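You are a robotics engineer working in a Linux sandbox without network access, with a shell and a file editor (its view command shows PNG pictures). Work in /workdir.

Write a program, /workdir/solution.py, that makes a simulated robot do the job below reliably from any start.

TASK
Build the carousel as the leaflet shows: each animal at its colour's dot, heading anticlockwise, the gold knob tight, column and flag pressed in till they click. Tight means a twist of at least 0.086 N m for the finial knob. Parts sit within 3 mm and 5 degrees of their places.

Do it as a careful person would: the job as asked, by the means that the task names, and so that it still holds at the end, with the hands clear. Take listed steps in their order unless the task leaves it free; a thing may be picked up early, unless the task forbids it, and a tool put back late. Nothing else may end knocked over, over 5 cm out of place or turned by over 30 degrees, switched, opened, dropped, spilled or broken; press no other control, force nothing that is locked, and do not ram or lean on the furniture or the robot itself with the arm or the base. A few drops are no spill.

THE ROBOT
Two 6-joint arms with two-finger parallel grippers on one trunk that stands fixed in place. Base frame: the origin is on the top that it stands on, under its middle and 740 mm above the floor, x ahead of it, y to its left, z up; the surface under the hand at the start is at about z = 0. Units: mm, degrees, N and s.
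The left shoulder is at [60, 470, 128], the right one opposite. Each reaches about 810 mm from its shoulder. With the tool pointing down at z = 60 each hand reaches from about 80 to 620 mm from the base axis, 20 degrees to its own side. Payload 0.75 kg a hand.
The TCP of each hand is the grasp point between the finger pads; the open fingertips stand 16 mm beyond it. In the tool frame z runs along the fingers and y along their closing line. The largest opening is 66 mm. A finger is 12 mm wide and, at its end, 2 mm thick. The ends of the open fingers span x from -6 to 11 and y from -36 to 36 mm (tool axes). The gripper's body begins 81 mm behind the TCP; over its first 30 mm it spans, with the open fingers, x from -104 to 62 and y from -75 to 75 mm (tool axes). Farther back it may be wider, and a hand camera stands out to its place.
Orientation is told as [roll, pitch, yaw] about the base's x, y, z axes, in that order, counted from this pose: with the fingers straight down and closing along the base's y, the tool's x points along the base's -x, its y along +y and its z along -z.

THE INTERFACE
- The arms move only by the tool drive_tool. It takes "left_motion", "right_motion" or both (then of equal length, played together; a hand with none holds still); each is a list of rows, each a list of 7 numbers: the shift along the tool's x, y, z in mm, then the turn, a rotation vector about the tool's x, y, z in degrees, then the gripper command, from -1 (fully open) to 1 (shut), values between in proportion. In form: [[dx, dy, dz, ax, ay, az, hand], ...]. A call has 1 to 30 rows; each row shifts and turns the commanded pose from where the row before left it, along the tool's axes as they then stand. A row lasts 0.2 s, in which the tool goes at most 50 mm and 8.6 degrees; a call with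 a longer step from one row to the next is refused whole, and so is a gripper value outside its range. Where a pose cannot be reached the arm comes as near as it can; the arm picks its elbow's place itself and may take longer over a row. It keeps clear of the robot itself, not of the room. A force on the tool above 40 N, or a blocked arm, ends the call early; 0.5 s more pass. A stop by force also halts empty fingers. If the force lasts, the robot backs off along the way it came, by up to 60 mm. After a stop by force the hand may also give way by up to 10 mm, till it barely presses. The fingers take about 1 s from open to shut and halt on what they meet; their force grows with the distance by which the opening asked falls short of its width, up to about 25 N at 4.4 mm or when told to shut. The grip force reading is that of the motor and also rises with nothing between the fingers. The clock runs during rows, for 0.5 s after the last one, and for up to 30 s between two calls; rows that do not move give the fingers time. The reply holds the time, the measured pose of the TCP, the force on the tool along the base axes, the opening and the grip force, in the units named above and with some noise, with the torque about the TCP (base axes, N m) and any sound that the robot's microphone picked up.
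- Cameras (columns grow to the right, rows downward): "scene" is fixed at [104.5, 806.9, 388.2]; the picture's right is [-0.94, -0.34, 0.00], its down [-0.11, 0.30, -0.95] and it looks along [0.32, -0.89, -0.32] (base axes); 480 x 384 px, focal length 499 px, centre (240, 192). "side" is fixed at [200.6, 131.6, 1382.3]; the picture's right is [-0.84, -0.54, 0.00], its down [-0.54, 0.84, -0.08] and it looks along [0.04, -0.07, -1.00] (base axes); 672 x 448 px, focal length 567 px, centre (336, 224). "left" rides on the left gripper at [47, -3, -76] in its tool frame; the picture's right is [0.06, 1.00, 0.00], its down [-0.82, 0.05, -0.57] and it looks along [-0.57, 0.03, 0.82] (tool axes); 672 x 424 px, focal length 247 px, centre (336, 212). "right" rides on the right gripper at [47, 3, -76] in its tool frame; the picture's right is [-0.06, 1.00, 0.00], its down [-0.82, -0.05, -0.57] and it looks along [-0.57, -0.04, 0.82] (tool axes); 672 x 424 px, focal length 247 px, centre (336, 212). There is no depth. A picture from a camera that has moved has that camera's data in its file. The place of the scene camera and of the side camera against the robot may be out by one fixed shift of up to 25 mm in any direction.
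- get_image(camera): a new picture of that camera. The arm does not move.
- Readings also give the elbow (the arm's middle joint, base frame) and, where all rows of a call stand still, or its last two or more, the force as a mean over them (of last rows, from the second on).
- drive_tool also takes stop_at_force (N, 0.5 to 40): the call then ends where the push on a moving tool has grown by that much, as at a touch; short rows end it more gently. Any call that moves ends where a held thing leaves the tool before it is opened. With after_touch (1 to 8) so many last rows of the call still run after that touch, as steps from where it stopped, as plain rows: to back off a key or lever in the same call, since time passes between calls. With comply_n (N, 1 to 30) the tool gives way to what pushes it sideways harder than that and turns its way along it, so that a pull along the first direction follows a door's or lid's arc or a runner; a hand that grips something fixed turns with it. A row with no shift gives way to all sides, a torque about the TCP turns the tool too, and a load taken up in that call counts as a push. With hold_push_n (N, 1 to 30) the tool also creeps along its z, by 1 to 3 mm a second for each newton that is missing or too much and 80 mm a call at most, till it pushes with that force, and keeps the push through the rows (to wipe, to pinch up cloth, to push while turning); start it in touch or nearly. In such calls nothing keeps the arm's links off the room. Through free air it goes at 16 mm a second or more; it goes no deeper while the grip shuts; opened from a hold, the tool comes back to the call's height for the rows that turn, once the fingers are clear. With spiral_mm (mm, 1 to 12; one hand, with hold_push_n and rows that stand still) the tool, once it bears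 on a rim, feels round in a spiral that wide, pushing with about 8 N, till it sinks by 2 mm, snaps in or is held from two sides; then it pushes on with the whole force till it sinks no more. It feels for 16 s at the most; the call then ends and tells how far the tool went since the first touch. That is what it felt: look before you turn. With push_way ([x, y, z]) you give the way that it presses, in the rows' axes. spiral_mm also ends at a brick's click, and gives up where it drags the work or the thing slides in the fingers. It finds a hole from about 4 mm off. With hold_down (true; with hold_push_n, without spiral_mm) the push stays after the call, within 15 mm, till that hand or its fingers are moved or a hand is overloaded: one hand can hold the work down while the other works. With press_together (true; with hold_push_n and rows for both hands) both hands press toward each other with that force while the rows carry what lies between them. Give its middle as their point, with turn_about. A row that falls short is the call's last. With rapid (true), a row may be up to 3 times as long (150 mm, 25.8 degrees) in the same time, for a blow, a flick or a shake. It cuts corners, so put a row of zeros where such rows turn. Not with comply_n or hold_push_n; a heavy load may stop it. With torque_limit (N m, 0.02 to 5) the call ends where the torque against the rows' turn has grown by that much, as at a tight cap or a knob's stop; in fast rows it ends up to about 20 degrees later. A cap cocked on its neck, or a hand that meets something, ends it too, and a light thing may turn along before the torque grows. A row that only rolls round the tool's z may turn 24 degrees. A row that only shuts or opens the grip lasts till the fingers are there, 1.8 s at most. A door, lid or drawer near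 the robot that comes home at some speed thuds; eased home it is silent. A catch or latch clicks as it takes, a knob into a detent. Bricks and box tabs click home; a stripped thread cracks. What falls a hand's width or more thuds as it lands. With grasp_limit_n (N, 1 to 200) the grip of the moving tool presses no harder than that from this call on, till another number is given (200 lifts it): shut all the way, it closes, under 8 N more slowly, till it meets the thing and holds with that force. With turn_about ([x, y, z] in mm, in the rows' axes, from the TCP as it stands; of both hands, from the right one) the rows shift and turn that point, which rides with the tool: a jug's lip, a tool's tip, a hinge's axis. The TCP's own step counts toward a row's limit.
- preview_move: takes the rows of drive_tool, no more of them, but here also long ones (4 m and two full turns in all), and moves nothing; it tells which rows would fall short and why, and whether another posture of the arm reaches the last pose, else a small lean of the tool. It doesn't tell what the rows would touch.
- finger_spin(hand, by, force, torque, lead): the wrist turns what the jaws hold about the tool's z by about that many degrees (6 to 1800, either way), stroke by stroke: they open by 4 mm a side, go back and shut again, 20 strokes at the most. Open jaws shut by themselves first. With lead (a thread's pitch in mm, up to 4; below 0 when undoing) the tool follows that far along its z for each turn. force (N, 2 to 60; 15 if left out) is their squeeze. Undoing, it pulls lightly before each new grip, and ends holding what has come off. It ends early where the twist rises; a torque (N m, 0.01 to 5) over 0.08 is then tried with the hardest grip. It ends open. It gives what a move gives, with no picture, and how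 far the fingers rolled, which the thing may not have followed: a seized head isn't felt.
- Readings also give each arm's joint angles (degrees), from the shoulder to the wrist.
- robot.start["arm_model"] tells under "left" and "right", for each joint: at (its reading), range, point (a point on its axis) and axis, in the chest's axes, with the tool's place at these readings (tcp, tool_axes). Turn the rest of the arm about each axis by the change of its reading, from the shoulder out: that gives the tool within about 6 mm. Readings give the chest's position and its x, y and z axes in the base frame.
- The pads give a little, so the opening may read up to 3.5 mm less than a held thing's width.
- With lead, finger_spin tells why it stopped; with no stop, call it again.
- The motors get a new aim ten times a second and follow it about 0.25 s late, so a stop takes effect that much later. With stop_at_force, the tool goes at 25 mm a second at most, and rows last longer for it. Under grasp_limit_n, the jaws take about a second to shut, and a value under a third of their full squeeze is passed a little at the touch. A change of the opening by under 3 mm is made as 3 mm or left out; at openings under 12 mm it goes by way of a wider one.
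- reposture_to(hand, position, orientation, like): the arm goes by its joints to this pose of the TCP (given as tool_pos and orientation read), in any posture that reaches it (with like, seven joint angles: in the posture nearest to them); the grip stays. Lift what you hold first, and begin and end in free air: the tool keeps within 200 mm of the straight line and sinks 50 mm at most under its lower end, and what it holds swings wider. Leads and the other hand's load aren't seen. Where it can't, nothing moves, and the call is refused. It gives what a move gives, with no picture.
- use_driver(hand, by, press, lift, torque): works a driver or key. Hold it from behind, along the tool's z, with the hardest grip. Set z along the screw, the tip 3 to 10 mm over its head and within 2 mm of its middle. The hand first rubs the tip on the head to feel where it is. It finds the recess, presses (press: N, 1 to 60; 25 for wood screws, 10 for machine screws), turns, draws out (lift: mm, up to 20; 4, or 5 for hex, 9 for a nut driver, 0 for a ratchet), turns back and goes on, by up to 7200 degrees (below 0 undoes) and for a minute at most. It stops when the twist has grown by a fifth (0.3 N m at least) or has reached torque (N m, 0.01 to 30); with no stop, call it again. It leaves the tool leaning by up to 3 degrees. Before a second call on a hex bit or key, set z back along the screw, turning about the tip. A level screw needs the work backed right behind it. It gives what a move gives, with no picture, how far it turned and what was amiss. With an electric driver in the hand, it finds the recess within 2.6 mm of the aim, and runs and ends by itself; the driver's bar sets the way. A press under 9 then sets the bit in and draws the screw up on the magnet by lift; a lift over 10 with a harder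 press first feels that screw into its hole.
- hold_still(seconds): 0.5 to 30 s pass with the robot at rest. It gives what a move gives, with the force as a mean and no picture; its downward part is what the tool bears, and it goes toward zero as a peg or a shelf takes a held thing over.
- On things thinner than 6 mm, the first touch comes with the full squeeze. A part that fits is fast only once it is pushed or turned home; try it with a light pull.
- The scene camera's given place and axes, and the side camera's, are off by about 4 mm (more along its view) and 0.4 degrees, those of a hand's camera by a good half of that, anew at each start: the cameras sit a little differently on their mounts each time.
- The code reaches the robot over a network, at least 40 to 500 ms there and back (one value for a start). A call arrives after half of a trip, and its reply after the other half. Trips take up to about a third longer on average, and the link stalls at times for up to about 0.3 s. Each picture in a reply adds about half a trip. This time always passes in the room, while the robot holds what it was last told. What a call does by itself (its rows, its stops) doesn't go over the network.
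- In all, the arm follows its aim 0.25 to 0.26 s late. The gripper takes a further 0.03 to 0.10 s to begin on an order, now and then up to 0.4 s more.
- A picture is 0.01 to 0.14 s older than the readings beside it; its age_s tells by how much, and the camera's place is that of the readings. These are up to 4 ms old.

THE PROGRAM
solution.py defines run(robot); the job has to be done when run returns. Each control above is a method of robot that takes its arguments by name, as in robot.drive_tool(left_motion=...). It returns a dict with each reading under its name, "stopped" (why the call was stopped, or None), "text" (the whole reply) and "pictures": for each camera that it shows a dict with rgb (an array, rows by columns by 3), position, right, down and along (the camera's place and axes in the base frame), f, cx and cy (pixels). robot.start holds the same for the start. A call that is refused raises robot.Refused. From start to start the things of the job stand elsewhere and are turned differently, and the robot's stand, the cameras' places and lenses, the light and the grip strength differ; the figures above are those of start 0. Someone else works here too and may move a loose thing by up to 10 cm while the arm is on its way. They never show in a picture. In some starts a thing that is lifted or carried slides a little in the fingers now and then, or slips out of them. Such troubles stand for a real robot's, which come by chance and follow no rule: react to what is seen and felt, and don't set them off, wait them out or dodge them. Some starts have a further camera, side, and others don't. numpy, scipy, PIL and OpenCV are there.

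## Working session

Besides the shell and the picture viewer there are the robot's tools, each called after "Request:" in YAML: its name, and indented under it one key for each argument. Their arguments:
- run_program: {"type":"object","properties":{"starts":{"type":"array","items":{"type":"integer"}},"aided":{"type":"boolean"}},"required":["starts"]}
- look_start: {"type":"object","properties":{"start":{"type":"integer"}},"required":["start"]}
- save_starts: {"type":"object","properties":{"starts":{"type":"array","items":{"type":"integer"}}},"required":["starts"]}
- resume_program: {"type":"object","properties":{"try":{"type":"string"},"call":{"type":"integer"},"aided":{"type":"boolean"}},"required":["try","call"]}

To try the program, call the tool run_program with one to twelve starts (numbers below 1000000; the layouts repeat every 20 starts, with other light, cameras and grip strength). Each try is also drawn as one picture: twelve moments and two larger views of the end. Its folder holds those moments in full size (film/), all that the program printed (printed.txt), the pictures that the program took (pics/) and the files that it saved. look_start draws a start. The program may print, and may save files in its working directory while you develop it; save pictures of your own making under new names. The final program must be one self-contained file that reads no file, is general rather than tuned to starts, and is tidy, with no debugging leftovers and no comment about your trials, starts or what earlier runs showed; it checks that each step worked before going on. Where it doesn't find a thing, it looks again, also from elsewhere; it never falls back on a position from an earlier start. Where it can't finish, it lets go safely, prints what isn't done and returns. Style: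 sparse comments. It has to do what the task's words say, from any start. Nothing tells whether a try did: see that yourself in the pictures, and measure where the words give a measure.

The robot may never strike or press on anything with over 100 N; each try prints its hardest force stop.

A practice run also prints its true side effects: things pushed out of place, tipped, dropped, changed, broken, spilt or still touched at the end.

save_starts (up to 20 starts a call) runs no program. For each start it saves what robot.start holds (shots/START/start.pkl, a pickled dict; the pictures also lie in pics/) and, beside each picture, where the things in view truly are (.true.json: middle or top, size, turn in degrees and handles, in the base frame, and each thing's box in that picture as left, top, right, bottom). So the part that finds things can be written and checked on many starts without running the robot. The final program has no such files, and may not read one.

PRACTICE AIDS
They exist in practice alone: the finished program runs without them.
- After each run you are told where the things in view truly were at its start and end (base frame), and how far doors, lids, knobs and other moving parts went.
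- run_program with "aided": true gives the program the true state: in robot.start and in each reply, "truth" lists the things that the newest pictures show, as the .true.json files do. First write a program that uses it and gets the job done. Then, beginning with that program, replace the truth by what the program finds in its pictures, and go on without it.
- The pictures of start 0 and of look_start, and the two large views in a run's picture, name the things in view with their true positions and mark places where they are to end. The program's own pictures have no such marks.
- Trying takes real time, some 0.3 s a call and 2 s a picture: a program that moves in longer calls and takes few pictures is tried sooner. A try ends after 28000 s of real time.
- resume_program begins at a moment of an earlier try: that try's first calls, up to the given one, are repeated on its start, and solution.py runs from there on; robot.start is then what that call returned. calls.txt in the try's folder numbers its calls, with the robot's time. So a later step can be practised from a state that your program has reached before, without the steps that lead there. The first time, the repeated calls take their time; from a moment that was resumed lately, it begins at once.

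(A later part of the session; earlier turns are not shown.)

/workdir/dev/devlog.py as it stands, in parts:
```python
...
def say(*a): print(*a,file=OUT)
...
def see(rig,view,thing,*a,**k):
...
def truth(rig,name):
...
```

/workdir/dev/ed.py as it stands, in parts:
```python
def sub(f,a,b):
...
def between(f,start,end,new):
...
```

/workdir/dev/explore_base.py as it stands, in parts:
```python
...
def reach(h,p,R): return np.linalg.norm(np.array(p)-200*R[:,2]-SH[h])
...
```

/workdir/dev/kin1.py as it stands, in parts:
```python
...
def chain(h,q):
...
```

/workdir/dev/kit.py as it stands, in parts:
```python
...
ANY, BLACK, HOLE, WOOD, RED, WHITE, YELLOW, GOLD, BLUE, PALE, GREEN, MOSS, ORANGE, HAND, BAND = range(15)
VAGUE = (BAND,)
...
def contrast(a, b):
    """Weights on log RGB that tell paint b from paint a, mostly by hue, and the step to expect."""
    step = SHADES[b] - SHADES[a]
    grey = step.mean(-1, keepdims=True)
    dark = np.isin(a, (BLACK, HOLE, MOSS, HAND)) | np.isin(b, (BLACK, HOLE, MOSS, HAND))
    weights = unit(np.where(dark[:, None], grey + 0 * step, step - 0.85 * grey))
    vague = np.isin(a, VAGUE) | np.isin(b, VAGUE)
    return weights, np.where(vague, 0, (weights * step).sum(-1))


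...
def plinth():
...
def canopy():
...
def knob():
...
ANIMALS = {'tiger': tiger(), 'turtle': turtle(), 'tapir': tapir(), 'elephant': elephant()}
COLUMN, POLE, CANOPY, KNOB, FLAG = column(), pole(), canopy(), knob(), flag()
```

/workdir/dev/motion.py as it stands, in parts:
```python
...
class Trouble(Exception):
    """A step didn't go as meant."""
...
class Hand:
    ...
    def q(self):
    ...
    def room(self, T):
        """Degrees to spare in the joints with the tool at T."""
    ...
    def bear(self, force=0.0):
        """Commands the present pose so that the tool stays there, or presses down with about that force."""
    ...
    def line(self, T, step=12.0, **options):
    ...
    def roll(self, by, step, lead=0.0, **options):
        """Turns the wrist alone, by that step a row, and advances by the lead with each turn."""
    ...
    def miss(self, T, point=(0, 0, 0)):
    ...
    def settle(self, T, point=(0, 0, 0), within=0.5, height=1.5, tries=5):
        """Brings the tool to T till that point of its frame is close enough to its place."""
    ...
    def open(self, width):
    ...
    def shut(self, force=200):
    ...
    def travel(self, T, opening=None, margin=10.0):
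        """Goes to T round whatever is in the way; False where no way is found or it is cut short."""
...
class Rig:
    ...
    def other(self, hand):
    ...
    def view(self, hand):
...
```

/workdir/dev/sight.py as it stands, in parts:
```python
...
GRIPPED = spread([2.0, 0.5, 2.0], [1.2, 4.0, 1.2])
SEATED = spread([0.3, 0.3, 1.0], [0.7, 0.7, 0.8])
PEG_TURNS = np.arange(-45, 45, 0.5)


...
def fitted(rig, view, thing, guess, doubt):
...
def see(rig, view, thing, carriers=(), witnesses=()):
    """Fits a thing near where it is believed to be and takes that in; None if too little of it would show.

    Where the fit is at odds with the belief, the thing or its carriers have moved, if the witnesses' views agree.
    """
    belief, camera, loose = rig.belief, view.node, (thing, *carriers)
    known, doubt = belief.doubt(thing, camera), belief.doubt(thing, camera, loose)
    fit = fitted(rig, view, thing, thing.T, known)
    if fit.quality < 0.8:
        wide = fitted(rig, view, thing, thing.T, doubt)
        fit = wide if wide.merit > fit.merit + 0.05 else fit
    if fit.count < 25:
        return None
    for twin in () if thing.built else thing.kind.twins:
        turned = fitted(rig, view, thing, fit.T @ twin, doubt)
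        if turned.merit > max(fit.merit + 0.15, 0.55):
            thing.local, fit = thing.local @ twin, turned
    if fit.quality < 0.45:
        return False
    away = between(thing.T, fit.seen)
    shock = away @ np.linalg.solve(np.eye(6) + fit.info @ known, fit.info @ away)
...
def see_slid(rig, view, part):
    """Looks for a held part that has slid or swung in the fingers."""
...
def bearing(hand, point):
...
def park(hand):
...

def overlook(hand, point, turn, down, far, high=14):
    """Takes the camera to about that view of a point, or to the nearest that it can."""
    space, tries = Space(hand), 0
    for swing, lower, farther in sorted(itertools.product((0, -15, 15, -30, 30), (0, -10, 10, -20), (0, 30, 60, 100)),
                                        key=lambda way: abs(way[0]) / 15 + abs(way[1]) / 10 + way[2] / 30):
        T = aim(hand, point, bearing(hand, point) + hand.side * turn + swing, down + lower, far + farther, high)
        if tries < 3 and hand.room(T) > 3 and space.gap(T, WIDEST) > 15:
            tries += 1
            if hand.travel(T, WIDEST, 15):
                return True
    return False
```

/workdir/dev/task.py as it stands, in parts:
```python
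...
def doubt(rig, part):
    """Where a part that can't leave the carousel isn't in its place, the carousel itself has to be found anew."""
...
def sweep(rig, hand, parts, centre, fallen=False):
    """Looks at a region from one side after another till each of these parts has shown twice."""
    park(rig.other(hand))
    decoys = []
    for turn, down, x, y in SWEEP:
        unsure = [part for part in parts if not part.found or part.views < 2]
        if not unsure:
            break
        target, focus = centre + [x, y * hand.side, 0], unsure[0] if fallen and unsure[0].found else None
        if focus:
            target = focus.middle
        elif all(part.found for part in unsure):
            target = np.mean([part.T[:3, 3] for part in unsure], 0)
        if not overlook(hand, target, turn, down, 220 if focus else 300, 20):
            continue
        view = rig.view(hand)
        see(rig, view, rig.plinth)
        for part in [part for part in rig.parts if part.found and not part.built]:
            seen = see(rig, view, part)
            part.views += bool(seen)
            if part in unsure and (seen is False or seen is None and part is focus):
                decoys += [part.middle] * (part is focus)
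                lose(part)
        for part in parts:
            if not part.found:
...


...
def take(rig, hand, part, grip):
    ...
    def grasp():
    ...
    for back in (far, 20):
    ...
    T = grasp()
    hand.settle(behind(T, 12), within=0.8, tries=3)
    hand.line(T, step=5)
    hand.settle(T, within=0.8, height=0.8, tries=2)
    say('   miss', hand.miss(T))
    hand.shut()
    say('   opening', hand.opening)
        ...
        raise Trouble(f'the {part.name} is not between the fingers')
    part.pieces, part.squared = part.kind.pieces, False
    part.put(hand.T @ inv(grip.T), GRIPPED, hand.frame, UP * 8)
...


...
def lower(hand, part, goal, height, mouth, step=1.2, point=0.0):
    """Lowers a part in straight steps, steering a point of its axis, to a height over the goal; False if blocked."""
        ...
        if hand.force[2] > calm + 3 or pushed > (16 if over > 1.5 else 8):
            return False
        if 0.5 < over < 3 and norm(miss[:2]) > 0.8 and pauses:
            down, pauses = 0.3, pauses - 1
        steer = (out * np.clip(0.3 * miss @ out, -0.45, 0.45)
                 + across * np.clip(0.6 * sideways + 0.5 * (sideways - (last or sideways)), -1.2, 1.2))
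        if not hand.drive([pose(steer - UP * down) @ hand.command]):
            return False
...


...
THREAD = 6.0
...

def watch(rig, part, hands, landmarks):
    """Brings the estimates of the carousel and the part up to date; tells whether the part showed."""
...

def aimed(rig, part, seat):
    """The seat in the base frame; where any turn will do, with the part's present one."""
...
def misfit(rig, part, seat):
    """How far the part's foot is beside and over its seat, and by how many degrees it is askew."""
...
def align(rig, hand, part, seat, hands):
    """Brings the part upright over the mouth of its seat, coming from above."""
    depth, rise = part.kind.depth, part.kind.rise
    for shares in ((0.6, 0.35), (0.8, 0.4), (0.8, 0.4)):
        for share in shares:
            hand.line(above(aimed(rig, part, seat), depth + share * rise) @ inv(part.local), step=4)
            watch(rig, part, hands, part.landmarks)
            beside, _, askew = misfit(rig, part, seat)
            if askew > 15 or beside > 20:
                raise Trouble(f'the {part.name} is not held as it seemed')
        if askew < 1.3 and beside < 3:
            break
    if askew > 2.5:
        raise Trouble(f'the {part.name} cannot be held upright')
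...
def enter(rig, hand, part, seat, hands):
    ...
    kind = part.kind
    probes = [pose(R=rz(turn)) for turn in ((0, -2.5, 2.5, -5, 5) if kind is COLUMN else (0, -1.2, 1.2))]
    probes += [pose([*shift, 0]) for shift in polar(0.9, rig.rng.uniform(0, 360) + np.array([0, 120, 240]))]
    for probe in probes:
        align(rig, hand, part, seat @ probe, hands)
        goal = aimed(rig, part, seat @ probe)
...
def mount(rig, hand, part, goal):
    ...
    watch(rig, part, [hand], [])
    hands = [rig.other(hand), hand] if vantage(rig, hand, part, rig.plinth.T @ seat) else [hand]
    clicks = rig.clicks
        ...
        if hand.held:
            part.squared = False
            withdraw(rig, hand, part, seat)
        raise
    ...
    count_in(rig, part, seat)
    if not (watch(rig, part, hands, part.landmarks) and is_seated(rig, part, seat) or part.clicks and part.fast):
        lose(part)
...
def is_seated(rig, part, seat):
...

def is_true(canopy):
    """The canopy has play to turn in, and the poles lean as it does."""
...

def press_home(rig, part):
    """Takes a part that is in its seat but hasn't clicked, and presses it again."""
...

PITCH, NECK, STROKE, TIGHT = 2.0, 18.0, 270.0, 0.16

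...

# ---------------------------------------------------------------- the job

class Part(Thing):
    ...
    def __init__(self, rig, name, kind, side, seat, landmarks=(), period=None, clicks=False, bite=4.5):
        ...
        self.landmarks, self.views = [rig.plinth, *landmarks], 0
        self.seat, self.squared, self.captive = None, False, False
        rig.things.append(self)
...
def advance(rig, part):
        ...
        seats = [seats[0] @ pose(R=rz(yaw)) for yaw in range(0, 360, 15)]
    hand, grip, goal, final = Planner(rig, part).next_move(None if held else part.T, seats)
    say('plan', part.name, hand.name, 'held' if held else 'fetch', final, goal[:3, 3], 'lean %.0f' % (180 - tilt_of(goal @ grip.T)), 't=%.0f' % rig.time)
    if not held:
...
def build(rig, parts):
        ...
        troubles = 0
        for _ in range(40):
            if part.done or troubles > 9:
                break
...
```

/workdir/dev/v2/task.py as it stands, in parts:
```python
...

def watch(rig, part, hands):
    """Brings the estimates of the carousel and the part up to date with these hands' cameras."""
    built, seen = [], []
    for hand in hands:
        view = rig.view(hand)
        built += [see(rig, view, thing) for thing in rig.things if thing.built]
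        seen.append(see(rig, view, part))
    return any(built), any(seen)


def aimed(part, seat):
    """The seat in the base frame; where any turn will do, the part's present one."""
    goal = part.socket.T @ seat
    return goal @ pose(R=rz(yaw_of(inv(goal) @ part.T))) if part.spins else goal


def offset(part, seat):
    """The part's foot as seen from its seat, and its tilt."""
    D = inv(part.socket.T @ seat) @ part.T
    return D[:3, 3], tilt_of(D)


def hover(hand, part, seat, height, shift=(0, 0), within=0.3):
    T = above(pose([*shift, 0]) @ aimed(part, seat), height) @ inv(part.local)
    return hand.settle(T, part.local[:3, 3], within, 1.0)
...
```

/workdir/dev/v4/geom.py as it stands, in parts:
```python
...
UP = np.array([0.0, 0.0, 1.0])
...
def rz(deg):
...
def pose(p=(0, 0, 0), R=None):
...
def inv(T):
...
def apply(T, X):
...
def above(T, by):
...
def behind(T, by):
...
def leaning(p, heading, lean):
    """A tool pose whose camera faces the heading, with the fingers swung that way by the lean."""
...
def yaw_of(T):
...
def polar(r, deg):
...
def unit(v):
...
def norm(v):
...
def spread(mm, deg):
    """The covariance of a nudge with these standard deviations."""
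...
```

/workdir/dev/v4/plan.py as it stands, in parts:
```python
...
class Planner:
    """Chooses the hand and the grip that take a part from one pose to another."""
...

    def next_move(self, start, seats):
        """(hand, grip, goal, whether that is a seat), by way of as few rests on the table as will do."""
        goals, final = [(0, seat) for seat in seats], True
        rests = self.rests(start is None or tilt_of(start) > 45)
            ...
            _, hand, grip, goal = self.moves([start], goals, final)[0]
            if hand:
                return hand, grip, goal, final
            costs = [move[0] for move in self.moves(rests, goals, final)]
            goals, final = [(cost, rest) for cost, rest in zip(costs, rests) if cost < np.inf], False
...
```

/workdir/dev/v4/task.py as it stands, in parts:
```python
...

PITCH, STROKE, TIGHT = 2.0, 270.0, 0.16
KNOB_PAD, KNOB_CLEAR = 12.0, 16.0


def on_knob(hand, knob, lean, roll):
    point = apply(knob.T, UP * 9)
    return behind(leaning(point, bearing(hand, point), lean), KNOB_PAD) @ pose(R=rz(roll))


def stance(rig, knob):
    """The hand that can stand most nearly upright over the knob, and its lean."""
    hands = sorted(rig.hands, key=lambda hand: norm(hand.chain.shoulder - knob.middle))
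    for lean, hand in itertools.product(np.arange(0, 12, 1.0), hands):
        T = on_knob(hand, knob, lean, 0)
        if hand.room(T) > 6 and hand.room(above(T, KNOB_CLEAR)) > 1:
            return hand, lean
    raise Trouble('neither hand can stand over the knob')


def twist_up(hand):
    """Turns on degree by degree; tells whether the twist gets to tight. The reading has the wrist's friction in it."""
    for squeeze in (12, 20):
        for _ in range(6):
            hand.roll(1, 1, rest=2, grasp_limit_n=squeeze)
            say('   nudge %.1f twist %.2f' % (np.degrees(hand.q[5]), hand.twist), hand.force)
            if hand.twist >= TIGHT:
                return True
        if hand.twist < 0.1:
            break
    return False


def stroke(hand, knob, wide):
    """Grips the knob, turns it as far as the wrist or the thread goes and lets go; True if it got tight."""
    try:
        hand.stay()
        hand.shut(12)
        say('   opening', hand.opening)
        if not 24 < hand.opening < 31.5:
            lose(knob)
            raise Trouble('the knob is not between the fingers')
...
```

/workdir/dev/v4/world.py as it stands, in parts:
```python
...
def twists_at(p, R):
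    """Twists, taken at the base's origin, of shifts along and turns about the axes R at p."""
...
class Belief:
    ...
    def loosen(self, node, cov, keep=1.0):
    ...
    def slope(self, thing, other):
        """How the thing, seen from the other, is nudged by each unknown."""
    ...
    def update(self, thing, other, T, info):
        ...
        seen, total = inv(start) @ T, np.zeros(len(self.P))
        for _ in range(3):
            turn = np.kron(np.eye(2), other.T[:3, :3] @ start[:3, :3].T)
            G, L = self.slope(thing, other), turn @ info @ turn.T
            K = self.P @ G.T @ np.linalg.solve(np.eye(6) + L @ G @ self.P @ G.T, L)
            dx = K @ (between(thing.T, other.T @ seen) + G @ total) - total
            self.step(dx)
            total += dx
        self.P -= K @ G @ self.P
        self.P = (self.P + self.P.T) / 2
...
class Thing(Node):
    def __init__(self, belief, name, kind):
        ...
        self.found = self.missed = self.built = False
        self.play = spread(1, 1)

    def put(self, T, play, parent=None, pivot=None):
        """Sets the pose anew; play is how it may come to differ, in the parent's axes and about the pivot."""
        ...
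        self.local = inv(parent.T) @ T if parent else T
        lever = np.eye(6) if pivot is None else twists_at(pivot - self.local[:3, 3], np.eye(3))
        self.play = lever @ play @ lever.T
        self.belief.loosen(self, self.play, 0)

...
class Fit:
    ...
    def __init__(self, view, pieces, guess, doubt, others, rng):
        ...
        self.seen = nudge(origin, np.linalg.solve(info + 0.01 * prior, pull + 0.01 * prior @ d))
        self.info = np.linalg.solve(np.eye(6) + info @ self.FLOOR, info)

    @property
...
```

```bash
cd /workdir; grep -B6 -A3 "no way to the tapir" runs/019_start111/out.txt | cut -c1-170 | head -30; sed -n '/^class Space/,$p' dev/motion.py
```

```text
   misfit [-0.06 -0.7   1.55] [-0.25 -0.55 -0.13]
     see #257 r plinth True 201 0.76 [-0.01 -0.05 -0.  ] [ 0.   -0.   -0.01] chi 1 
     see #258 l plinth True 188 0.89 [-0.03  0.06 -0.  ] [0.   0.   0.01] chi 1 
   misfit [ 0.1  -0.28  0.67] [ 0.11 -0.09  0.23]
== checkpoint 258 done elephant t=497 real 848
plan tapir left fetch True [206.58 149.37  21.72] lean 35 t=497
TROUBLE no way to the tapir
plan tapir left fetch True [206.58 149.37  21.72] lean 35 t=505
TROUBLE no way to the tapir
plan tapir left fetch True [206.58 149.37  21.72] lean 35 t=505
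TROUBLE no way to the tapir
plan tapir left fetch True [206.58 149.37  21.72] lean 35 t=505
TROUBLE no way to the tapir
plan tapir left fetch True [206.58 149.37  21.72] lean 35 t=505
     see #262 l tapir True 84 0.88 [-0.    0.05  0.03] [ 0.02 -0.04  0.22] chi 1 
     see #264 l tapir True 102 0.86 [-0.01  0.01 -0.05] [0.   0.   0.05] chi 0 
class Space:
    """What a hand has to keep clear of."""
    CORNERS = np.array(list(itertools.product((0, 1), repeat=3)))

    def __init__(self, hand, skip=(), alone=False):
        self.hand, rig = hand, hand.rig
        things = [t for t in rig.things if (t.found or t.missed) and t is not hand.held and t not in skip]
        self.points = np.vstack([apply(t.T, t.kind.cloud) for t in things] + [rig.fixtures])
        other = rig.other(hand)
        away = UP * 2000 * alone
        joints = other.chain.frames(other.q)[0] + away
        self.partner = apply(other.T, box_points(hand_boxes(other.opening), 25)) + away
        self.partner_links = np.linspace(joints[2], joints[3], 10)
        self.add_partner([])

    def add_partner(self, clouds):
        self.partner = np.vstack([self.partner, *clouds])
        self.tree = cKDTree(np.vstack([self.points, self.partner]))

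    def gap(self, T, opening, load=None):
        """The least distance from the arm, with the tool at T, and from its load to anything else."""
        boxes, into, chain = hand_boxes(opening), inv(T), self.hand.chain
        corners = apply(T, boxes[:, self.CORNERS, range(3)].reshape(-1, 3))
        joints = chain.frames(chain.joints(T))[0]
        links = np.vstack([np.linspace(joints[2], joints[3], 10), np.linspace(joints[1], joints[2], 8)[5:]])
        gaps = [box_distance(boxes, apply(into, self.points)),
                corners[:, 2].min() - self.hand.rig.floor + 6,
                (self.hand.rig.back + 0.55 * corners[:, 2] - corners[:, 0]).min() * 0.85,
                box_distance(boxes, apply(into, self.partner)) - 14,
                np.linalg.norm(corners[:, None] - self.partner_links, axis=-1).min() - 60,
                self.tree.query(links, distance_upper_bound=90)[0].min() - 45,
                np.linalg.norm(links[:, None] - self.partner_links, axis=-1).min() - 105]
        if load is not None:
            X = apply(T, load)
            gaps += [self.tree.query(X, distance_upper_bound=30)[0].min() - 1.5, X[:, 2].min() - 16]
        return min(gaps + [30])

    def route(self, start, goal, opening, margin):
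        """Joint poses from start to goal between which the way is clear, from a growing roadmap."""
        hand, chain, rng = self.hand, self.hand.chain, self.hand.rig.rng
        load = apply(hand.held.local, hand.held.kind.cloud[::3]) if hand.held else None

        def gap(q):
            return self.gap(hand.tool.model(chain.tool(q))[0], opening, load)

        ends = [(chain.tool(q)[:3, 3], min(gap(q), margin) - 1.5) for q in (start, goal)]

        def free(q):
            p = chain.tool(q)[:3, 3]
            return gap(q) >= min([margin + 6] + [g + 0.12 * norm(p - e) for e, g in ends])

        def clear(a, b):
            shares = np.linspace(0, 1, int(strides(chain, a, b, 12, 6)) + 3)[1:-1]
            return all(free(a + (b - a) * s) for s in rng.permutation(shares))

        def moved(q, by):
            T = chain.tool(q)
            for lean in (0, 10, 20, 30):
                swing = rot(np.radians(lean) * np.r_[np.sin(q[0]), -np.cos(q[0]), 0])
                there = chain.joints(pose(T[:3, 3] + by, swing @ T[:3, :3]))
                if chain.room(there) > 0:
                    return there

        nodes, known = [start, goal], {}
        for wave in range(12):
            marks = np.array([np.r_[chain.tool(q)[:3, 3], 200 * q[3:]] for q in nodes])
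            cost = np.linalg.norm(marks[:, None] - marks, axis=-1) + 60
            while True:
                for (i, j), good in known.items():
                    cost[i, j] = cost[j, i] = cost[i, j] if good else 0
                before, way = dijkstra(cost, indices=1, return_predecessors=True)[1], [0]
                if before[0] < 0:
                    break
                while way[-1] != 1:
                    way.append(before[way[-1]])
                for leg in zip(way, way[1:]):
                    known[leg] = leg in known or clear(nodes[leg[0]], nodes[leg[1]])
                    if not known[leg]:
                        break
                else:
                    return [nodes[i] for i in way]
            fresh = [moved(start + (goal - start) * rng.uniform(0.2, 0.8), rng.normal(size=3) * 50 + UP * 90)]
            if wave == 2:
                fresh += hand.trail + [np.r_[goal[:3], start[3:]], np.r_[start[:3], goal[3:]]]
            if wave > 3:
                fresh += [moved(start + (goal - start) * rng.uniform(size=6), rng.normal(size=3) * 60 + UP * 60)]
            for q in (start, goal):
                back = -chain.tool(q)[:3, 2] * rng.uniform(20, 120)
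                fresh += [moved(q, UP * (45, 100, 160, 20)[wave % 4] + rng.normal(size=3) * 4 * wave),
                          moved(q, back + rng.normal(size=3) * 10 * wave + UP * 20)]
            nodes += [q for q in fresh if q is not None and free(q)]


class Rig:
    """The robot, and what it believes about itself and the things."""

    def __init__(self, robot):
        self.robot, self.belief, self.rng = robot, Belief(), np.random.default_rng(0)
        self.left, self.right = Hand(self, 'left'), Hand(self, 'right')
        self.hands = self.left, self.right
        self.fixtures = np.vstack([post((0, 0), 55, 500)] + [post(h.chain.shoulder[:2], 70, 150) for h in self.hands])
        self.things, self.parts, self.clicks, self.votes = [], [], 0, np.zeros(4)
        self.back, self.floor, self.lens = 415.0, TALLEST, {}
        self.plinth = self.canopy = self.knob = self.stock = None

    def other(self, hand):
        return self.right if hand is self.left else self.left

    def call(self, control, **arguments):
        try:
            reply = getattr(self.robot, control)(**arguments)
        except self.robot.Refused as refusal:
            raise Trouble(f'{control} was refused: {refusal}')
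        heard = ' '.join(line for line in reply['text'].splitlines() if line.startswith('heard'))
        self.clicks += 'snap' in heard or 'click' in heard
        for hand in self.hands:
            if hand.name + '_tool_pos' in reply:
                hand.note(reply)
        return reply

    def view(self, hand):
        picture = self.call('get_image', camera=hand.name)['pictures'][hand.name]
        hand.reads(picture_pose(picture) @ inv(hand.mount))
        self.lens[hand.name] = View(picture, hand.camera)
        return self.lens[hand.name]

    def screens(self, thing, but=None):
        """Whatever may hide a thing or stand behind it."""
        return ([(t.pieces, t.T) for t in self.things if t.found and t is not thing]
                + [(hand.boxes(round(hand.opening)), hand.T) for hand in self.hands if hand is not but])
```

```bash
cd /workdir/dev; mkdir -p v5; cp geom.py kin.py kit.py world.py motion.py sight.py plan.py task.py devlog.py v5/; cat ed.py; cat > /tmp/e1.py <<'E'
from ed import *
# kit: a black part isn't told from a hole
sub('kit.py',"""    dark = np.isin(a, (BLACK, HOLE, MOSS, HAND)) | np.isin(b, (BLACK, HOLE, MOSS, HAND))
    weights = unit(np.where(dark[:, None], grey + 0 * step, step - 0.85 * grey))
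    vague = np.isin(a, VAGUE) | np.isin(b, VAGUE)
""","""    dark = np.isin([a, b], (BLACK, HOLE, MOSS, HAND))
    weights = unit(np.where(dark.any(0)[:, None], grey + 0 * step, step - 0.85 * grey))
    vague = np.isin([a, b], VAGUE).any(0) | dark.all(0)
""")
sub('world.py',"""        lever = np.eye(6) if pivot is None else twists_at(pivot - self.local[:3, 3], np.eye(3))
        self.play = lever @ play @ lever.T
""","""        self.lever = np.eye(6) if pivot is None else twists_at(pivot - self.local[:3, 3], np.eye(3))
        self.play = self.lever @ play @ self.lever.T
""")
sub('world.py',"""        self.play = spread(1, 1)

    def put""","""        self.play, self.lever = spread(1, 1), np.eye(6)

    def put""")
sub('world.py',"""        self.info = np.linalg.solve(np.eye(6) + info @ self.FLOOR, info)
""","""        self.info = info
        self.blur(self.FLOOR)

    def blur(self, cov):
        self.info = np.linalg.solve(np.eye(6) + self.info @ cov, self.info)
""")
sub('sight.py',"""SEATED = spread([0.3, 0.3, 1.0], [0.7, 0.7, 0.8])
""","""SEATED = spread([0.3, 0.3, 1.0], [0.7, 0.7, 0.8])
END_ON = spread([1.2, 0, 1.2], [0, 5.0, 0])
""")
sub('sight.py',"""    if fit.quality < 0.8:
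        wide = fitted(rig, view, thing, thing.T, doubt)
        fit = wide if wide.merit > fit.merit + 0.05 else fit
    if fit.count < 25:
""","""    holder = next((hand for hand in rig.hands if hand.held is thing), None)
    for slack, enough, margin in ((1, 0.8, 0.05), (8, 0.55, 0.2))[:2 if holder else 1]:
        if fit.quality < enough:
            wide = fitted(rig, view, thing, thing.T, known + slack * (doubt - known))
            fit = wide if wide.merit > fit.merit + margin else fit
    if fit.count < 25:
""")
sub('sight.py',"""        return False
    away = between(thing.T, fit.seen)
""","""        return False
    if holder and holder.camera is camera and thing.kind in ANIMALS.values():
        lever = belief.slope(thing, camera)[:, thing.cols] @ thing.lever
        fit.blur(lever @ END_ON @ lever.T)
    away = between(thing.T, fit.seen)
""")
sub('sight.py',"""    Where the fit is at odds with the belief, the thing or its carriers have moved, if the witnesses' views agree.
""","""    Where the fit is at odds with the belief, the thing or its carriers have moved, if the witnesses' views agree.
    A hand's own camera sees a held animal end on, and can't tell how it has swung between the fingers.
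""")
sub('sight.py',"""def overlook(""","""def reach(hand, T, opening=None):
    \"\"\"Goes to T with the other arm out of the way, if need be by way of its own parking place.\"\"\"
    park(hand.rig.other(hand))
    if not hand.travel(T, opening):
        park(hand)
        if not hand.travel(T, opening):
            raise Trouble(f'the {hand.name} arm finds no way')


def overlook(""")
# planner
sub('plan.py',"""    def next_move(self, start, seats):
        \"\"\"(hand, grip, goal, whether that is a seat), by way of as few rests on the table as will do.\"\"\"
""","""    def next_move(self, start, seats, regrip=False):
        \"\"\"(hand, grip, goal, whether that is a seat), by way of as few rests on the table as will do.\"\"\"
""")
sub('plan.py',"""            if hand:
                return hand, grip, goal, final
""","""            if hand and not (final and regrip):
                return hand, grip, goal, final
""")
# taking
sub('task.py',"""    park(rig.other(hand))
    if not hand.travel(behind(grasp(), far), wide):
        raise Trouble(f'no way to the {part.name}')
""","""    reach(hand, behind(grasp(), far), wide)
""")
sub('task.py',"""    hand.settle(behind(T, 12), within=0.8, tries=3)
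    hand.line(T, step=5)
    hand.settle(T, within=0.8, height=0.8, tries=2)
    say('   miss', hand.miss(T))
""","""    for _ in range(3):
        hand.settle(behind(T, 12), within=0.8, tries=3)
        hand.line(T, step=5)
        hand.settle(T, within=0.8, height=0.8, tries=2)
        say('   miss', hand.miss(T))
        if norm(hand.miss(T)) < 2.2:
            break
""")
sub('task.py',"part.pieces, part.squared = part.kind.pieces, False","part.pieces, part.squared, part.balks = part.kind.pieces, False, 0")
sub('task.py',"""    park(rig.other(hand))
    if not hand.travel(above(goal, 25) @ inv(part.local)):
        raise Trouble(f'no way to set the {part.name} down')
    rig.belief.loosen(part, 0.3 * part.play)
    watch(rig, part, [hand], [])
""","""    reach(hand, above(goal, 25) @ inv(part.local))
    rig.belief.loosen(part, 0.3 * part.play)
    watch(rig, part, [hand])
""")
between('task.py',"def watch(","def aimed(",'''def watch(rig, part, hands):
    """Brings the estimates up to date; tells whether the carousel showed, and for each hand whether the part did."""
    views = [rig.view(hand) for hand in hands]

    def shows(thing, carriers=()):
        return [see(rig, view, thing, carriers, views) for view in views]

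    base = any(shows(rig.plinth))
    marks = [any(shows(mark, [] if base else [rig.plinth])) for mark in part.landmarks[1:] if mark.built]
    seen = shows(part)
    if hands[-1].held is part and not any(seen):
        seen[-1] = see_slid(rig, views[-1], part)
    return base or any(marks), seen


def sight(rig, part, hands):
    steady, seen = watch(rig, part, hands)
    if not steady:
        rig.plinth.found = False
        raise Trouble('the carousel is not where it was')
    return seen


''')
between('task.py',"    depth, rise = part.kind.depth, part.kind.rise\n","    if askew > 2.5:",'''    depth, rise, shown = part.kind.depth, part.kind.rise, False
    for shares in ((0.6, 0.35), (0.8, 0.4), (0.8, 0.4)):
        for share in shares:
            hand.line(above(aimed(rig, part, seat), depth + share * rise) @ inv(part.local), step=4)
            seen = sight(rig, part, hands)
            shown |= any(seen) and seen[0] is not False
            beside, _, askew = misfit(rig, part, seat)
            if askew > 30 or beside > 30:
                raise Trouble(f'the {part.name} is not held as it seemed')
            if askew > 10:
                break
        if askew < 1.3 and beside < 3:
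            break
    if not shown:
        raise Trouble(f'the {part.name} does not show over its place')
''')
sub('task.py',"""    probes = [pose(R=rz(turn)) for turn in ((0, -2.5, 2.5, -5, 5) if kind is COLUMN else (0, -1.2, 1.2))]
    probes += [pose([*shift, 0]) for shift in polar(0.9, rig.rng.uniform(0, 360) + np.array([0, 120, 240]))]
    for probe in probes:
""","""    for side, way in zip((0, 1, -1), rig.rng.uniform(0, 360) + np.array([0, 0, 30])):
        probe = pose(R=rz(2.5 * side)) if kind is COLUMN else pose([*polar(0.6 * side, way), 0])
""")
between('task.py',"    park(rig.other(hand))\n    if not hand.travel(above(goal, kind.depth","    hands = [rig.other(hand), hand]",'''    reach(hand, above(goal, kind.depth + kind.rise) @ inv(part.local))
    rig.belief.loosen(part, 0.3 * part.play)
    watch(rig, part, [hand])
''')
sub('task.py',"""            part.squared = False
            withdraw""","""            part.squared, part.balks = False, part.balks + 1
            withdraw""")
sub('task.py',"if not (watch(rig, part, hands, part.landmarks) and is_seated(rig, part, seat) or part.clicks and part.fast):",
 "if not (any(watch(rig, part, hands)[1]) and is_seated(rig, part, seat) or part.clicks and part.fast):")
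sub('task.py',"""    watch(rig, part, hands, part.landmarks)
    beside, over""","""    watch(rig, part, hands)
    beside, over""")
between('task.py',"def is_true(","def press_home(",'''def skew_of(canopy):
    """The canopy has play to turn in, and the poles lean as it does."""
    say('   canopy turned %.1f' % ((yaw_of(inv(canopy.seat) @ canopy.local) + 45) % 90 - 45))
    return (yaw_of(inv(canopy.seat) @ canopy.local) + 45) % 90 - 45


def is_true(canopy):
    return abs(skew_of(canopy)) < 2.4


''')
between('task.py',"PITCH, NECK, STROKE, TIGHT","# ---------------------------------------------------------------- the job",'''PITCH, STROKE, TIGHT = 2.0, 270.0, 0.16
NECK, BASE, HUB = 17.0, 7.0, 33.0


class Spinner:
    """A hand that stands as upright as it can over a round part, to grip it with the fingertips that far up."""
    CLEAR, PAD = 28.0, 13.0

    def __init__(self, rig, part, tips, roll):
        self.rig, self.part, self.tips, self.roll = rig, part, tips, roll
        self.clear = tips + 10
        hands = sorted(rig.hands, key=lambda hand: norm(hand.chain.shoulder - part.middle))
        for self.lean, self.hand in itertools.product(range(16), hands):
            if self.hand.room(self.perch(tips)) > 16 - self.lean / 3 and self.hand.room(self.perch(self.clear)) > 4:
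                break
        else:
            raise Trouble(f'neither hand can stand over the {part.name}')
        say('stance', part.name, self.hand.name, self.lean)
        reach(self.hand, behind(self.perch(tips, 10), 35), 46)
        self.look()
        self.hand.line(self.perch(self.clear), step=6)

    def perch(self, tips, lean=0):
        point = apply(self.part.T, UP * (tips + 16 - self.PAD))
        T = leaning(point, bearing(self.hand, point), self.lean + lean)
        return behind(T, self.PAD) @ pose(R=rz(self.roll))

    def look(self):
        return any(sight(self.rig, self.rig.knob, [self.hand]))

    def grip(self, force):
        """Shuts the fingers on the part, and tells how wide it is there."""
        hand = self.hand
        hand.roll(self.roll - np.degrees(hand.q[5]), 8)
        self.look()
        for _ in range(3):
            hand.line(self.perch(self.tips + 7), step=4)
            lower(hand, hand, self.perch(self.tips), 0.5, 0, point=self.PAD)
            hand.bear()
            if abs(hand.miss(self.perch(self.tips))[2]) < 3.5:
                break
        hand.shut(force)
        say('   opening', hand.opening, 'z %.1f' % (hand.T[2, 3] - self.perch(self.tips)[2, 3]))
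        return hand.opening

    def let_go(self):
        self.hand.bear()
        self.hand.open(46)
        self.hand.line(self.perch(self.clear) @ pose(R=rz(np.degrees(self.hand.q[5]) - self.roll)), step=4)
        self.rig.belief.loosen(self.rig.plinth, 0.3 * self.rig.plinth.play)


def true_up(rig, canopy):
    spinner = Spinner(rig, canopy, HUB, 0.0)
    try:
        if abs(spinner.grip(16) - 32.5) > 3.5:
            raise Trouble('the canopy is not between the fingers')
        spinner.hand.roll(1.5 * skew_of(canopy), 1.5, rest=2, torque_limit=0.2)
    finally:
        rig.knob.fast = False
        spinner.let_go()
    rig.belief.loosen(canopy, canopy.play)
    spinner.look()
    truth(rig, 'canopy'); truth(rig, 'plinth')  # dbg
    canopy.fast = is_true(canopy)
    if not canopy.fast:
        raise Trouble('the canopy is still turned')


def twist_up(hand):
    """Turns on slowly with the hardest grip, and tells the twist that the knob bears.

    The readings are noisy and have the wrist's friction in them, so tight is set well above what the task asks.
    """
    twists = []
    for _ in range(7):
        hand.roll(1.5, 1.5, rest=2, grasp_limit_n=200)
        twists.append(hand.twist)
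        say('   nudge %.1f twist %.2f' % (np.degrees(hand.q[5]), hand.twist), hand.force, hand.opening)
        if len(twists) > 3 and not 0.08 < np.mean(twists[-4:]) < TIGHT:
            break
    return np.mean(twists[-4:])


def stroke(hand):
    """Turns the gripped knob as far as the wrist, the grip or the thread goes, and tells the twist at the end."""
    hand.bear(3)
    for _ in range(16):
        left = STROKE / 2 - np.degrees(hand.q[5])
        if left < 3 or hand.opening < 17:
            break
        free = hand.roll(min(left, 30), 5, PITCH, torque_limit=0.1, grasp_limit_n=16)
        say('   roll', free, '%.0f twist %.2f z %.1f' % (np.degrees(hand.q[5]), hand.twist, hand.T[2, 3]), hand.force, hand.opening)
        if not free or hand.twist > 0.11:
            twist = twist_up(hand)
            if twist > 0.08:
                return twist
    return 0.0


def tighten(rig, knob):
    """Runs the knob down by its neck, well clear of the canopy, and takes it by its base where that grip slips."""
    spinner, jams, misses = Spinner(rig, knob, NECK, -STROKE / 2), 0, 0
    for _ in range(12):
        try:
            gripped = 17 < spinner.grip(16) < 33
            twist = stroke(spinner.hand) if gripped else 0.0
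            turned = np.degrees(spinner.hand.q[5]) + STROKE / 2
        finally:
            spinner.let_go()
        over = misfit(rig, knob, knob.seat)[1] - PITCH * turned / 360
        knob.put(above(aimed(rig, knob, knob.seat), np.clip(over, -THREAD, 0)), SEATED, rig.plinth)
        if spinner.look() and turned > 90:
            knob.captive = rig.canopy.captive = True
        truth(rig, 'knob'); truth(rig, 'plinth'); truth(rig, 'canopy')  # dbg
        down = misfit(rig, knob, knob.seat)[1] < 2.5 - THREAD
        jams, misses = jams + (twist >= TIGHT), (misses + 1) * (not gripped)
        knob.fast = twist >= TIGHT and (down or jams > 2)
        if knob.fast:
            return
        if misses > 2:
            doubt(rig, knob)
            raise Trouble('the knob is not between the fingers')
        spinner.tips = BASE if misses or down and (twist or over < -THREAD - 1) else NECK
    raise Trouble('the knob does not get tight')


''')
sub('task.py',"CLEAR, PAD = 28.0, 13.0","PAD = 13.0")
sub('task.py',"self.seat, self.squared, self.captive = None, False, False","self.seat, self.squared, self.captive, self.balks = None, False, False, 0")
sub('task.py',"""    hand, grip, goal, final = Planner(rig, part).next_move(None if held else part.T, seats)
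""","""    regrip = held and part.balks > 2
    part.balks *= not regrip
    hand, grip, goal, final = Planner(rig, part).next_move(None if held else part.T, seats, regrip)
""")
sub('task.py',"""        for _ in range(40):
            if part.done or troubles > 9:""","""        for _ in range(70):
            if part.done or troubles > 17:""")
E
python3 /tmp/e1.py; grep -n "watch(\|landmarks" task.py; grep -n "sight\b" *.py | grep -v "^x\|^sight_v1\|import" | head; cat mock.py | head -30
```

```text
def sub(f,a,b):
    s=open(f).read(); assert s.count(a)==1,(f,a,s.count(a)); open(f,'w').write(s.replace(a,b))
def between(f,start,end,new):
    s=open(f).read(); i=s.index(start); j=s.index(end,i); open(f,'w').write(s[:i]+new+s[j:])
212:    watch(rig, part, [hand], [])
242:            for thing, least in ((part, spread(30, 30)), (part.landmarks[-1], spread(3, 1))):
257:def watch(rig, part, hands, landmarks):
265:    steady = [base] + [shows(mark, [] if base else [rig.plinth]) for mark in landmarks[1:]]
269:    if landmarks and not any(steady):
319:            watch(rig, part, hands, part.landmarks)
390:    watch(rig, part, [hand], [])
411:    if not (watch(rig, part, hands, part.landmarks) and is_seated(rig, part, seat) or part.clicks and part.fast):
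422:    watch(rig, part, hands, part.landmarks)
494:        return watch(self.rig, self.rig.knob, [self.hand], self.rig.knob.landmarks)
592:    def __init__(self, rig, name, kind, side, seat, landmarks=(), period=None, clicks=False, bite=4.5):
597:        self.landmarks, self.views = [rig.plinth, *landmarks], 0
sight.py:15:def in_sight(view, X, bodies, spare=0.0):
sight.py:25:    shade, shown = sample(view.soft, view.project(X)[None])[0], in_sight(view, X, bodies)
sight.py:130:    shown = in_sight(view, spots, rig.screens(plinth)).all(1)
sight.py:154:    sight = np.r_[polar(np.cos(np.radians(down)), heading), -np.sin(np.radians(down))]
sight.py:156:    T = pose(R=rot(sight * np.radians(roll))) @ T
sight.py:157:    return pose(target - far * sight - (T @ hand.camera.local)[:3, 3]) @ T
task.py:84:    raise Trouble('the plinth is not in sight')
task.py:109:        raise Trouble('not all parts are in sight')
task.py:129:    raise Trouble(f'the {part.name} is not in sight')
"python3 mock.py layout[,layout] [seed] [drop rate] : runs ../solution.py on a fake robot with mocked picture fits"
import sys,os,pickle,json,glob,time,traceback,numpy as np
os.makedirs('/tmp/mock',exist_ok=True)
SRC=open(os.environ.get('SOL','/workdir/solution.py')).read()
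def go(layout,seed,rate):
    d='/tmp/mock/%d_%d'%(layout,seed); os.makedirs(d,exist_ok=True); os.chdir(d)
    import types; M=types.ModuleType('sol'); sys.modules['sol']=M; G=M.__dict__
    exec(compile(SRC,'solution.py','exec'),G); globals().update({k:v for k,v in G.items() if k not in('go','time','__name__','os','sys')})
    rng=np.random.default_rng(seed+100*layout); note=lambda *a:(G['say'] if 'say' in G else print)('MOCK',*a)
    if 'checkpoint' in G: G['checkpoint']=lambda rig,tag:G['say']('== checkpoint',rig.n,tag,'t=%.0f'%rig.time); G['finish']=lambda:0
    tr={}
    for f in glob.glob('/workdir/shots/%d/pics/*.true.json'%layout):
        for t in json.load(open(f))['things']: tr[t['name']+('' if 'tray' not in t['name'] else str(t['centre'][1]>0))]=t
    P=lambda t:pose([*t['centre'][:2],0],rz(t['yaw']))
    L,R=P(tr['carousel parts trayTrue']),P(tr['carousel parts trayFalse'])
    class B:
        def __init__(s,name,kind,T): s.name,s.kind,s.T,s.seat=name,kind,T,None
    W=[B('plinth',PLINTH,P(tr['carousel plinth']))]+[B(n,ANIMALS[n],L@pose([*p,4])) for n,p in dict(elephant=(-53,-80),tiger=(53,-80),turtle=(-53,-15),tapir=(57,-15)).items()]
    W+=[B('pole',POLE,L@pose([x,70,4])) for x in(-84,-28,28,84)]+[B('canopy',CANOPY,R@pose([20,34,4],rz(10))),B('column',COLUMN,R@pose([-80,-82,4])),B('knob',KNOB,R@pose([0,-100,4])),B('flag',FLAG,R@pose([75,-90,4]))]
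    sh=DECK-PEG+SHOULDER
    def seats(b):
        k=b.kind
        if k is POLE: return [pose([*polar(75,90*i+45),22]) for i in range(4)]
        if b.name in ANIMALS: i=list(ANIMALS).index(b.name); return [pose([*polar(55,90*i),22],rz(90*i+90))]
        return [pose(UP*{'column':DECK-PEG,'canopy':sh,'knob':sh+HUB_TOP+6,'flag':sh+HUB_TOP+KNOB_TOP-FLAG.depth}[b.name])]
    class Robot:
        class Refused(Exception): pass
        def __init__(s):
            s.start=pickle.load(open('/workdir/shots/%d/start.pkl'%layout,'rb')); s.t=0; s.a={}; s.knocks={}; s.n=0; s.cpu=time.process_time()
            s.start['truth']=[tr['carousel plinth']]Traceback (most recent call last):
  File "/tmp/e1.py", line 1, in <module>
    from ed import *
ModuleNotFoundError: No module named 'ed'
```

```bash
cd /workdir/dev; export OMP_NUM_THREADS=1 OPENBLAS_NUM_THREADS=1; sed -i 's/def sight(rig/def confirm(rig/; s/seen = sight(rig/seen = confirm(rig/; s/any(sight(self/any(confirm(self/' /tmp/e1.py; python3 - <<'E'
s=open('/tmp/e1.py').read()
s=s.replace("""            if askew > 30 or beside > 30:
                raise Trouble(f'the {part.name} is not held as it seemed')
            if askew > 10:
                break
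""","""            if askew > 15 or beside > 20:
                raise Trouble(f'the {part.name} is not held as it seemed')
""")
open('/tmp/e1.py','w').write(s)
E
PYTHONPATH=. python3 /tmp/e1.py; grep -n "watch(\|confirm(" task.py; python3 build.py geom kin kit world motion sight plan task devlog xm; (timeout 500 python3 mock.py 12 1 0.02 > /tmp/m1.txt 2>&1 &) ; timeout 500 python3 mock.py 18 2 0.02 2>&1 | tail -5; sleep 20; tail -5 /tmp/m1.txt; grep -h "TROUBLE\|stance\|CRASH" /tmp/mock/12_1/out.txt /tmp/mock/18_2/out.txt
```

```text
211:    watch(rig, part, [hand])
256:def watch(rig, part, hands):
271:def confirm(rig, part, hands):
272:    steady, seen = watch(rig, part, hands)
323:            seen = confirm(rig, part, hands)
394:    watch(rig, part, [hand])
415:    if not (any(watch(rig, part, hands)[1]) and is_seated(rig, part, seat) or part.clicks and part.fast):
426:    watch(rig, part, hands)
502:        return any(confirm(self.rig, self.rig.knob, [self.hand]))
     TROUBLE the tapir slipped out
     TROUBLE the left arm finds no way out
     stance knob left 0
     stance canopy left 0
     stance knob left 0
the carousel is built
layout 12 seed 1 t=1340 calls 800 cpu 114 seated 12 fast 3 knocks 0
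     stance knob left 3
     stance canopy left 0
     stance knob left 2
stance knob left 3
stance canopy left 0
stance knob left 2
TROUBLE the column slipped out
TROUBLE the tapir slipped out
TROUBLE the left arm finds no way out
stance knob left 0
stance canopy left 0
stance knob left 0
```

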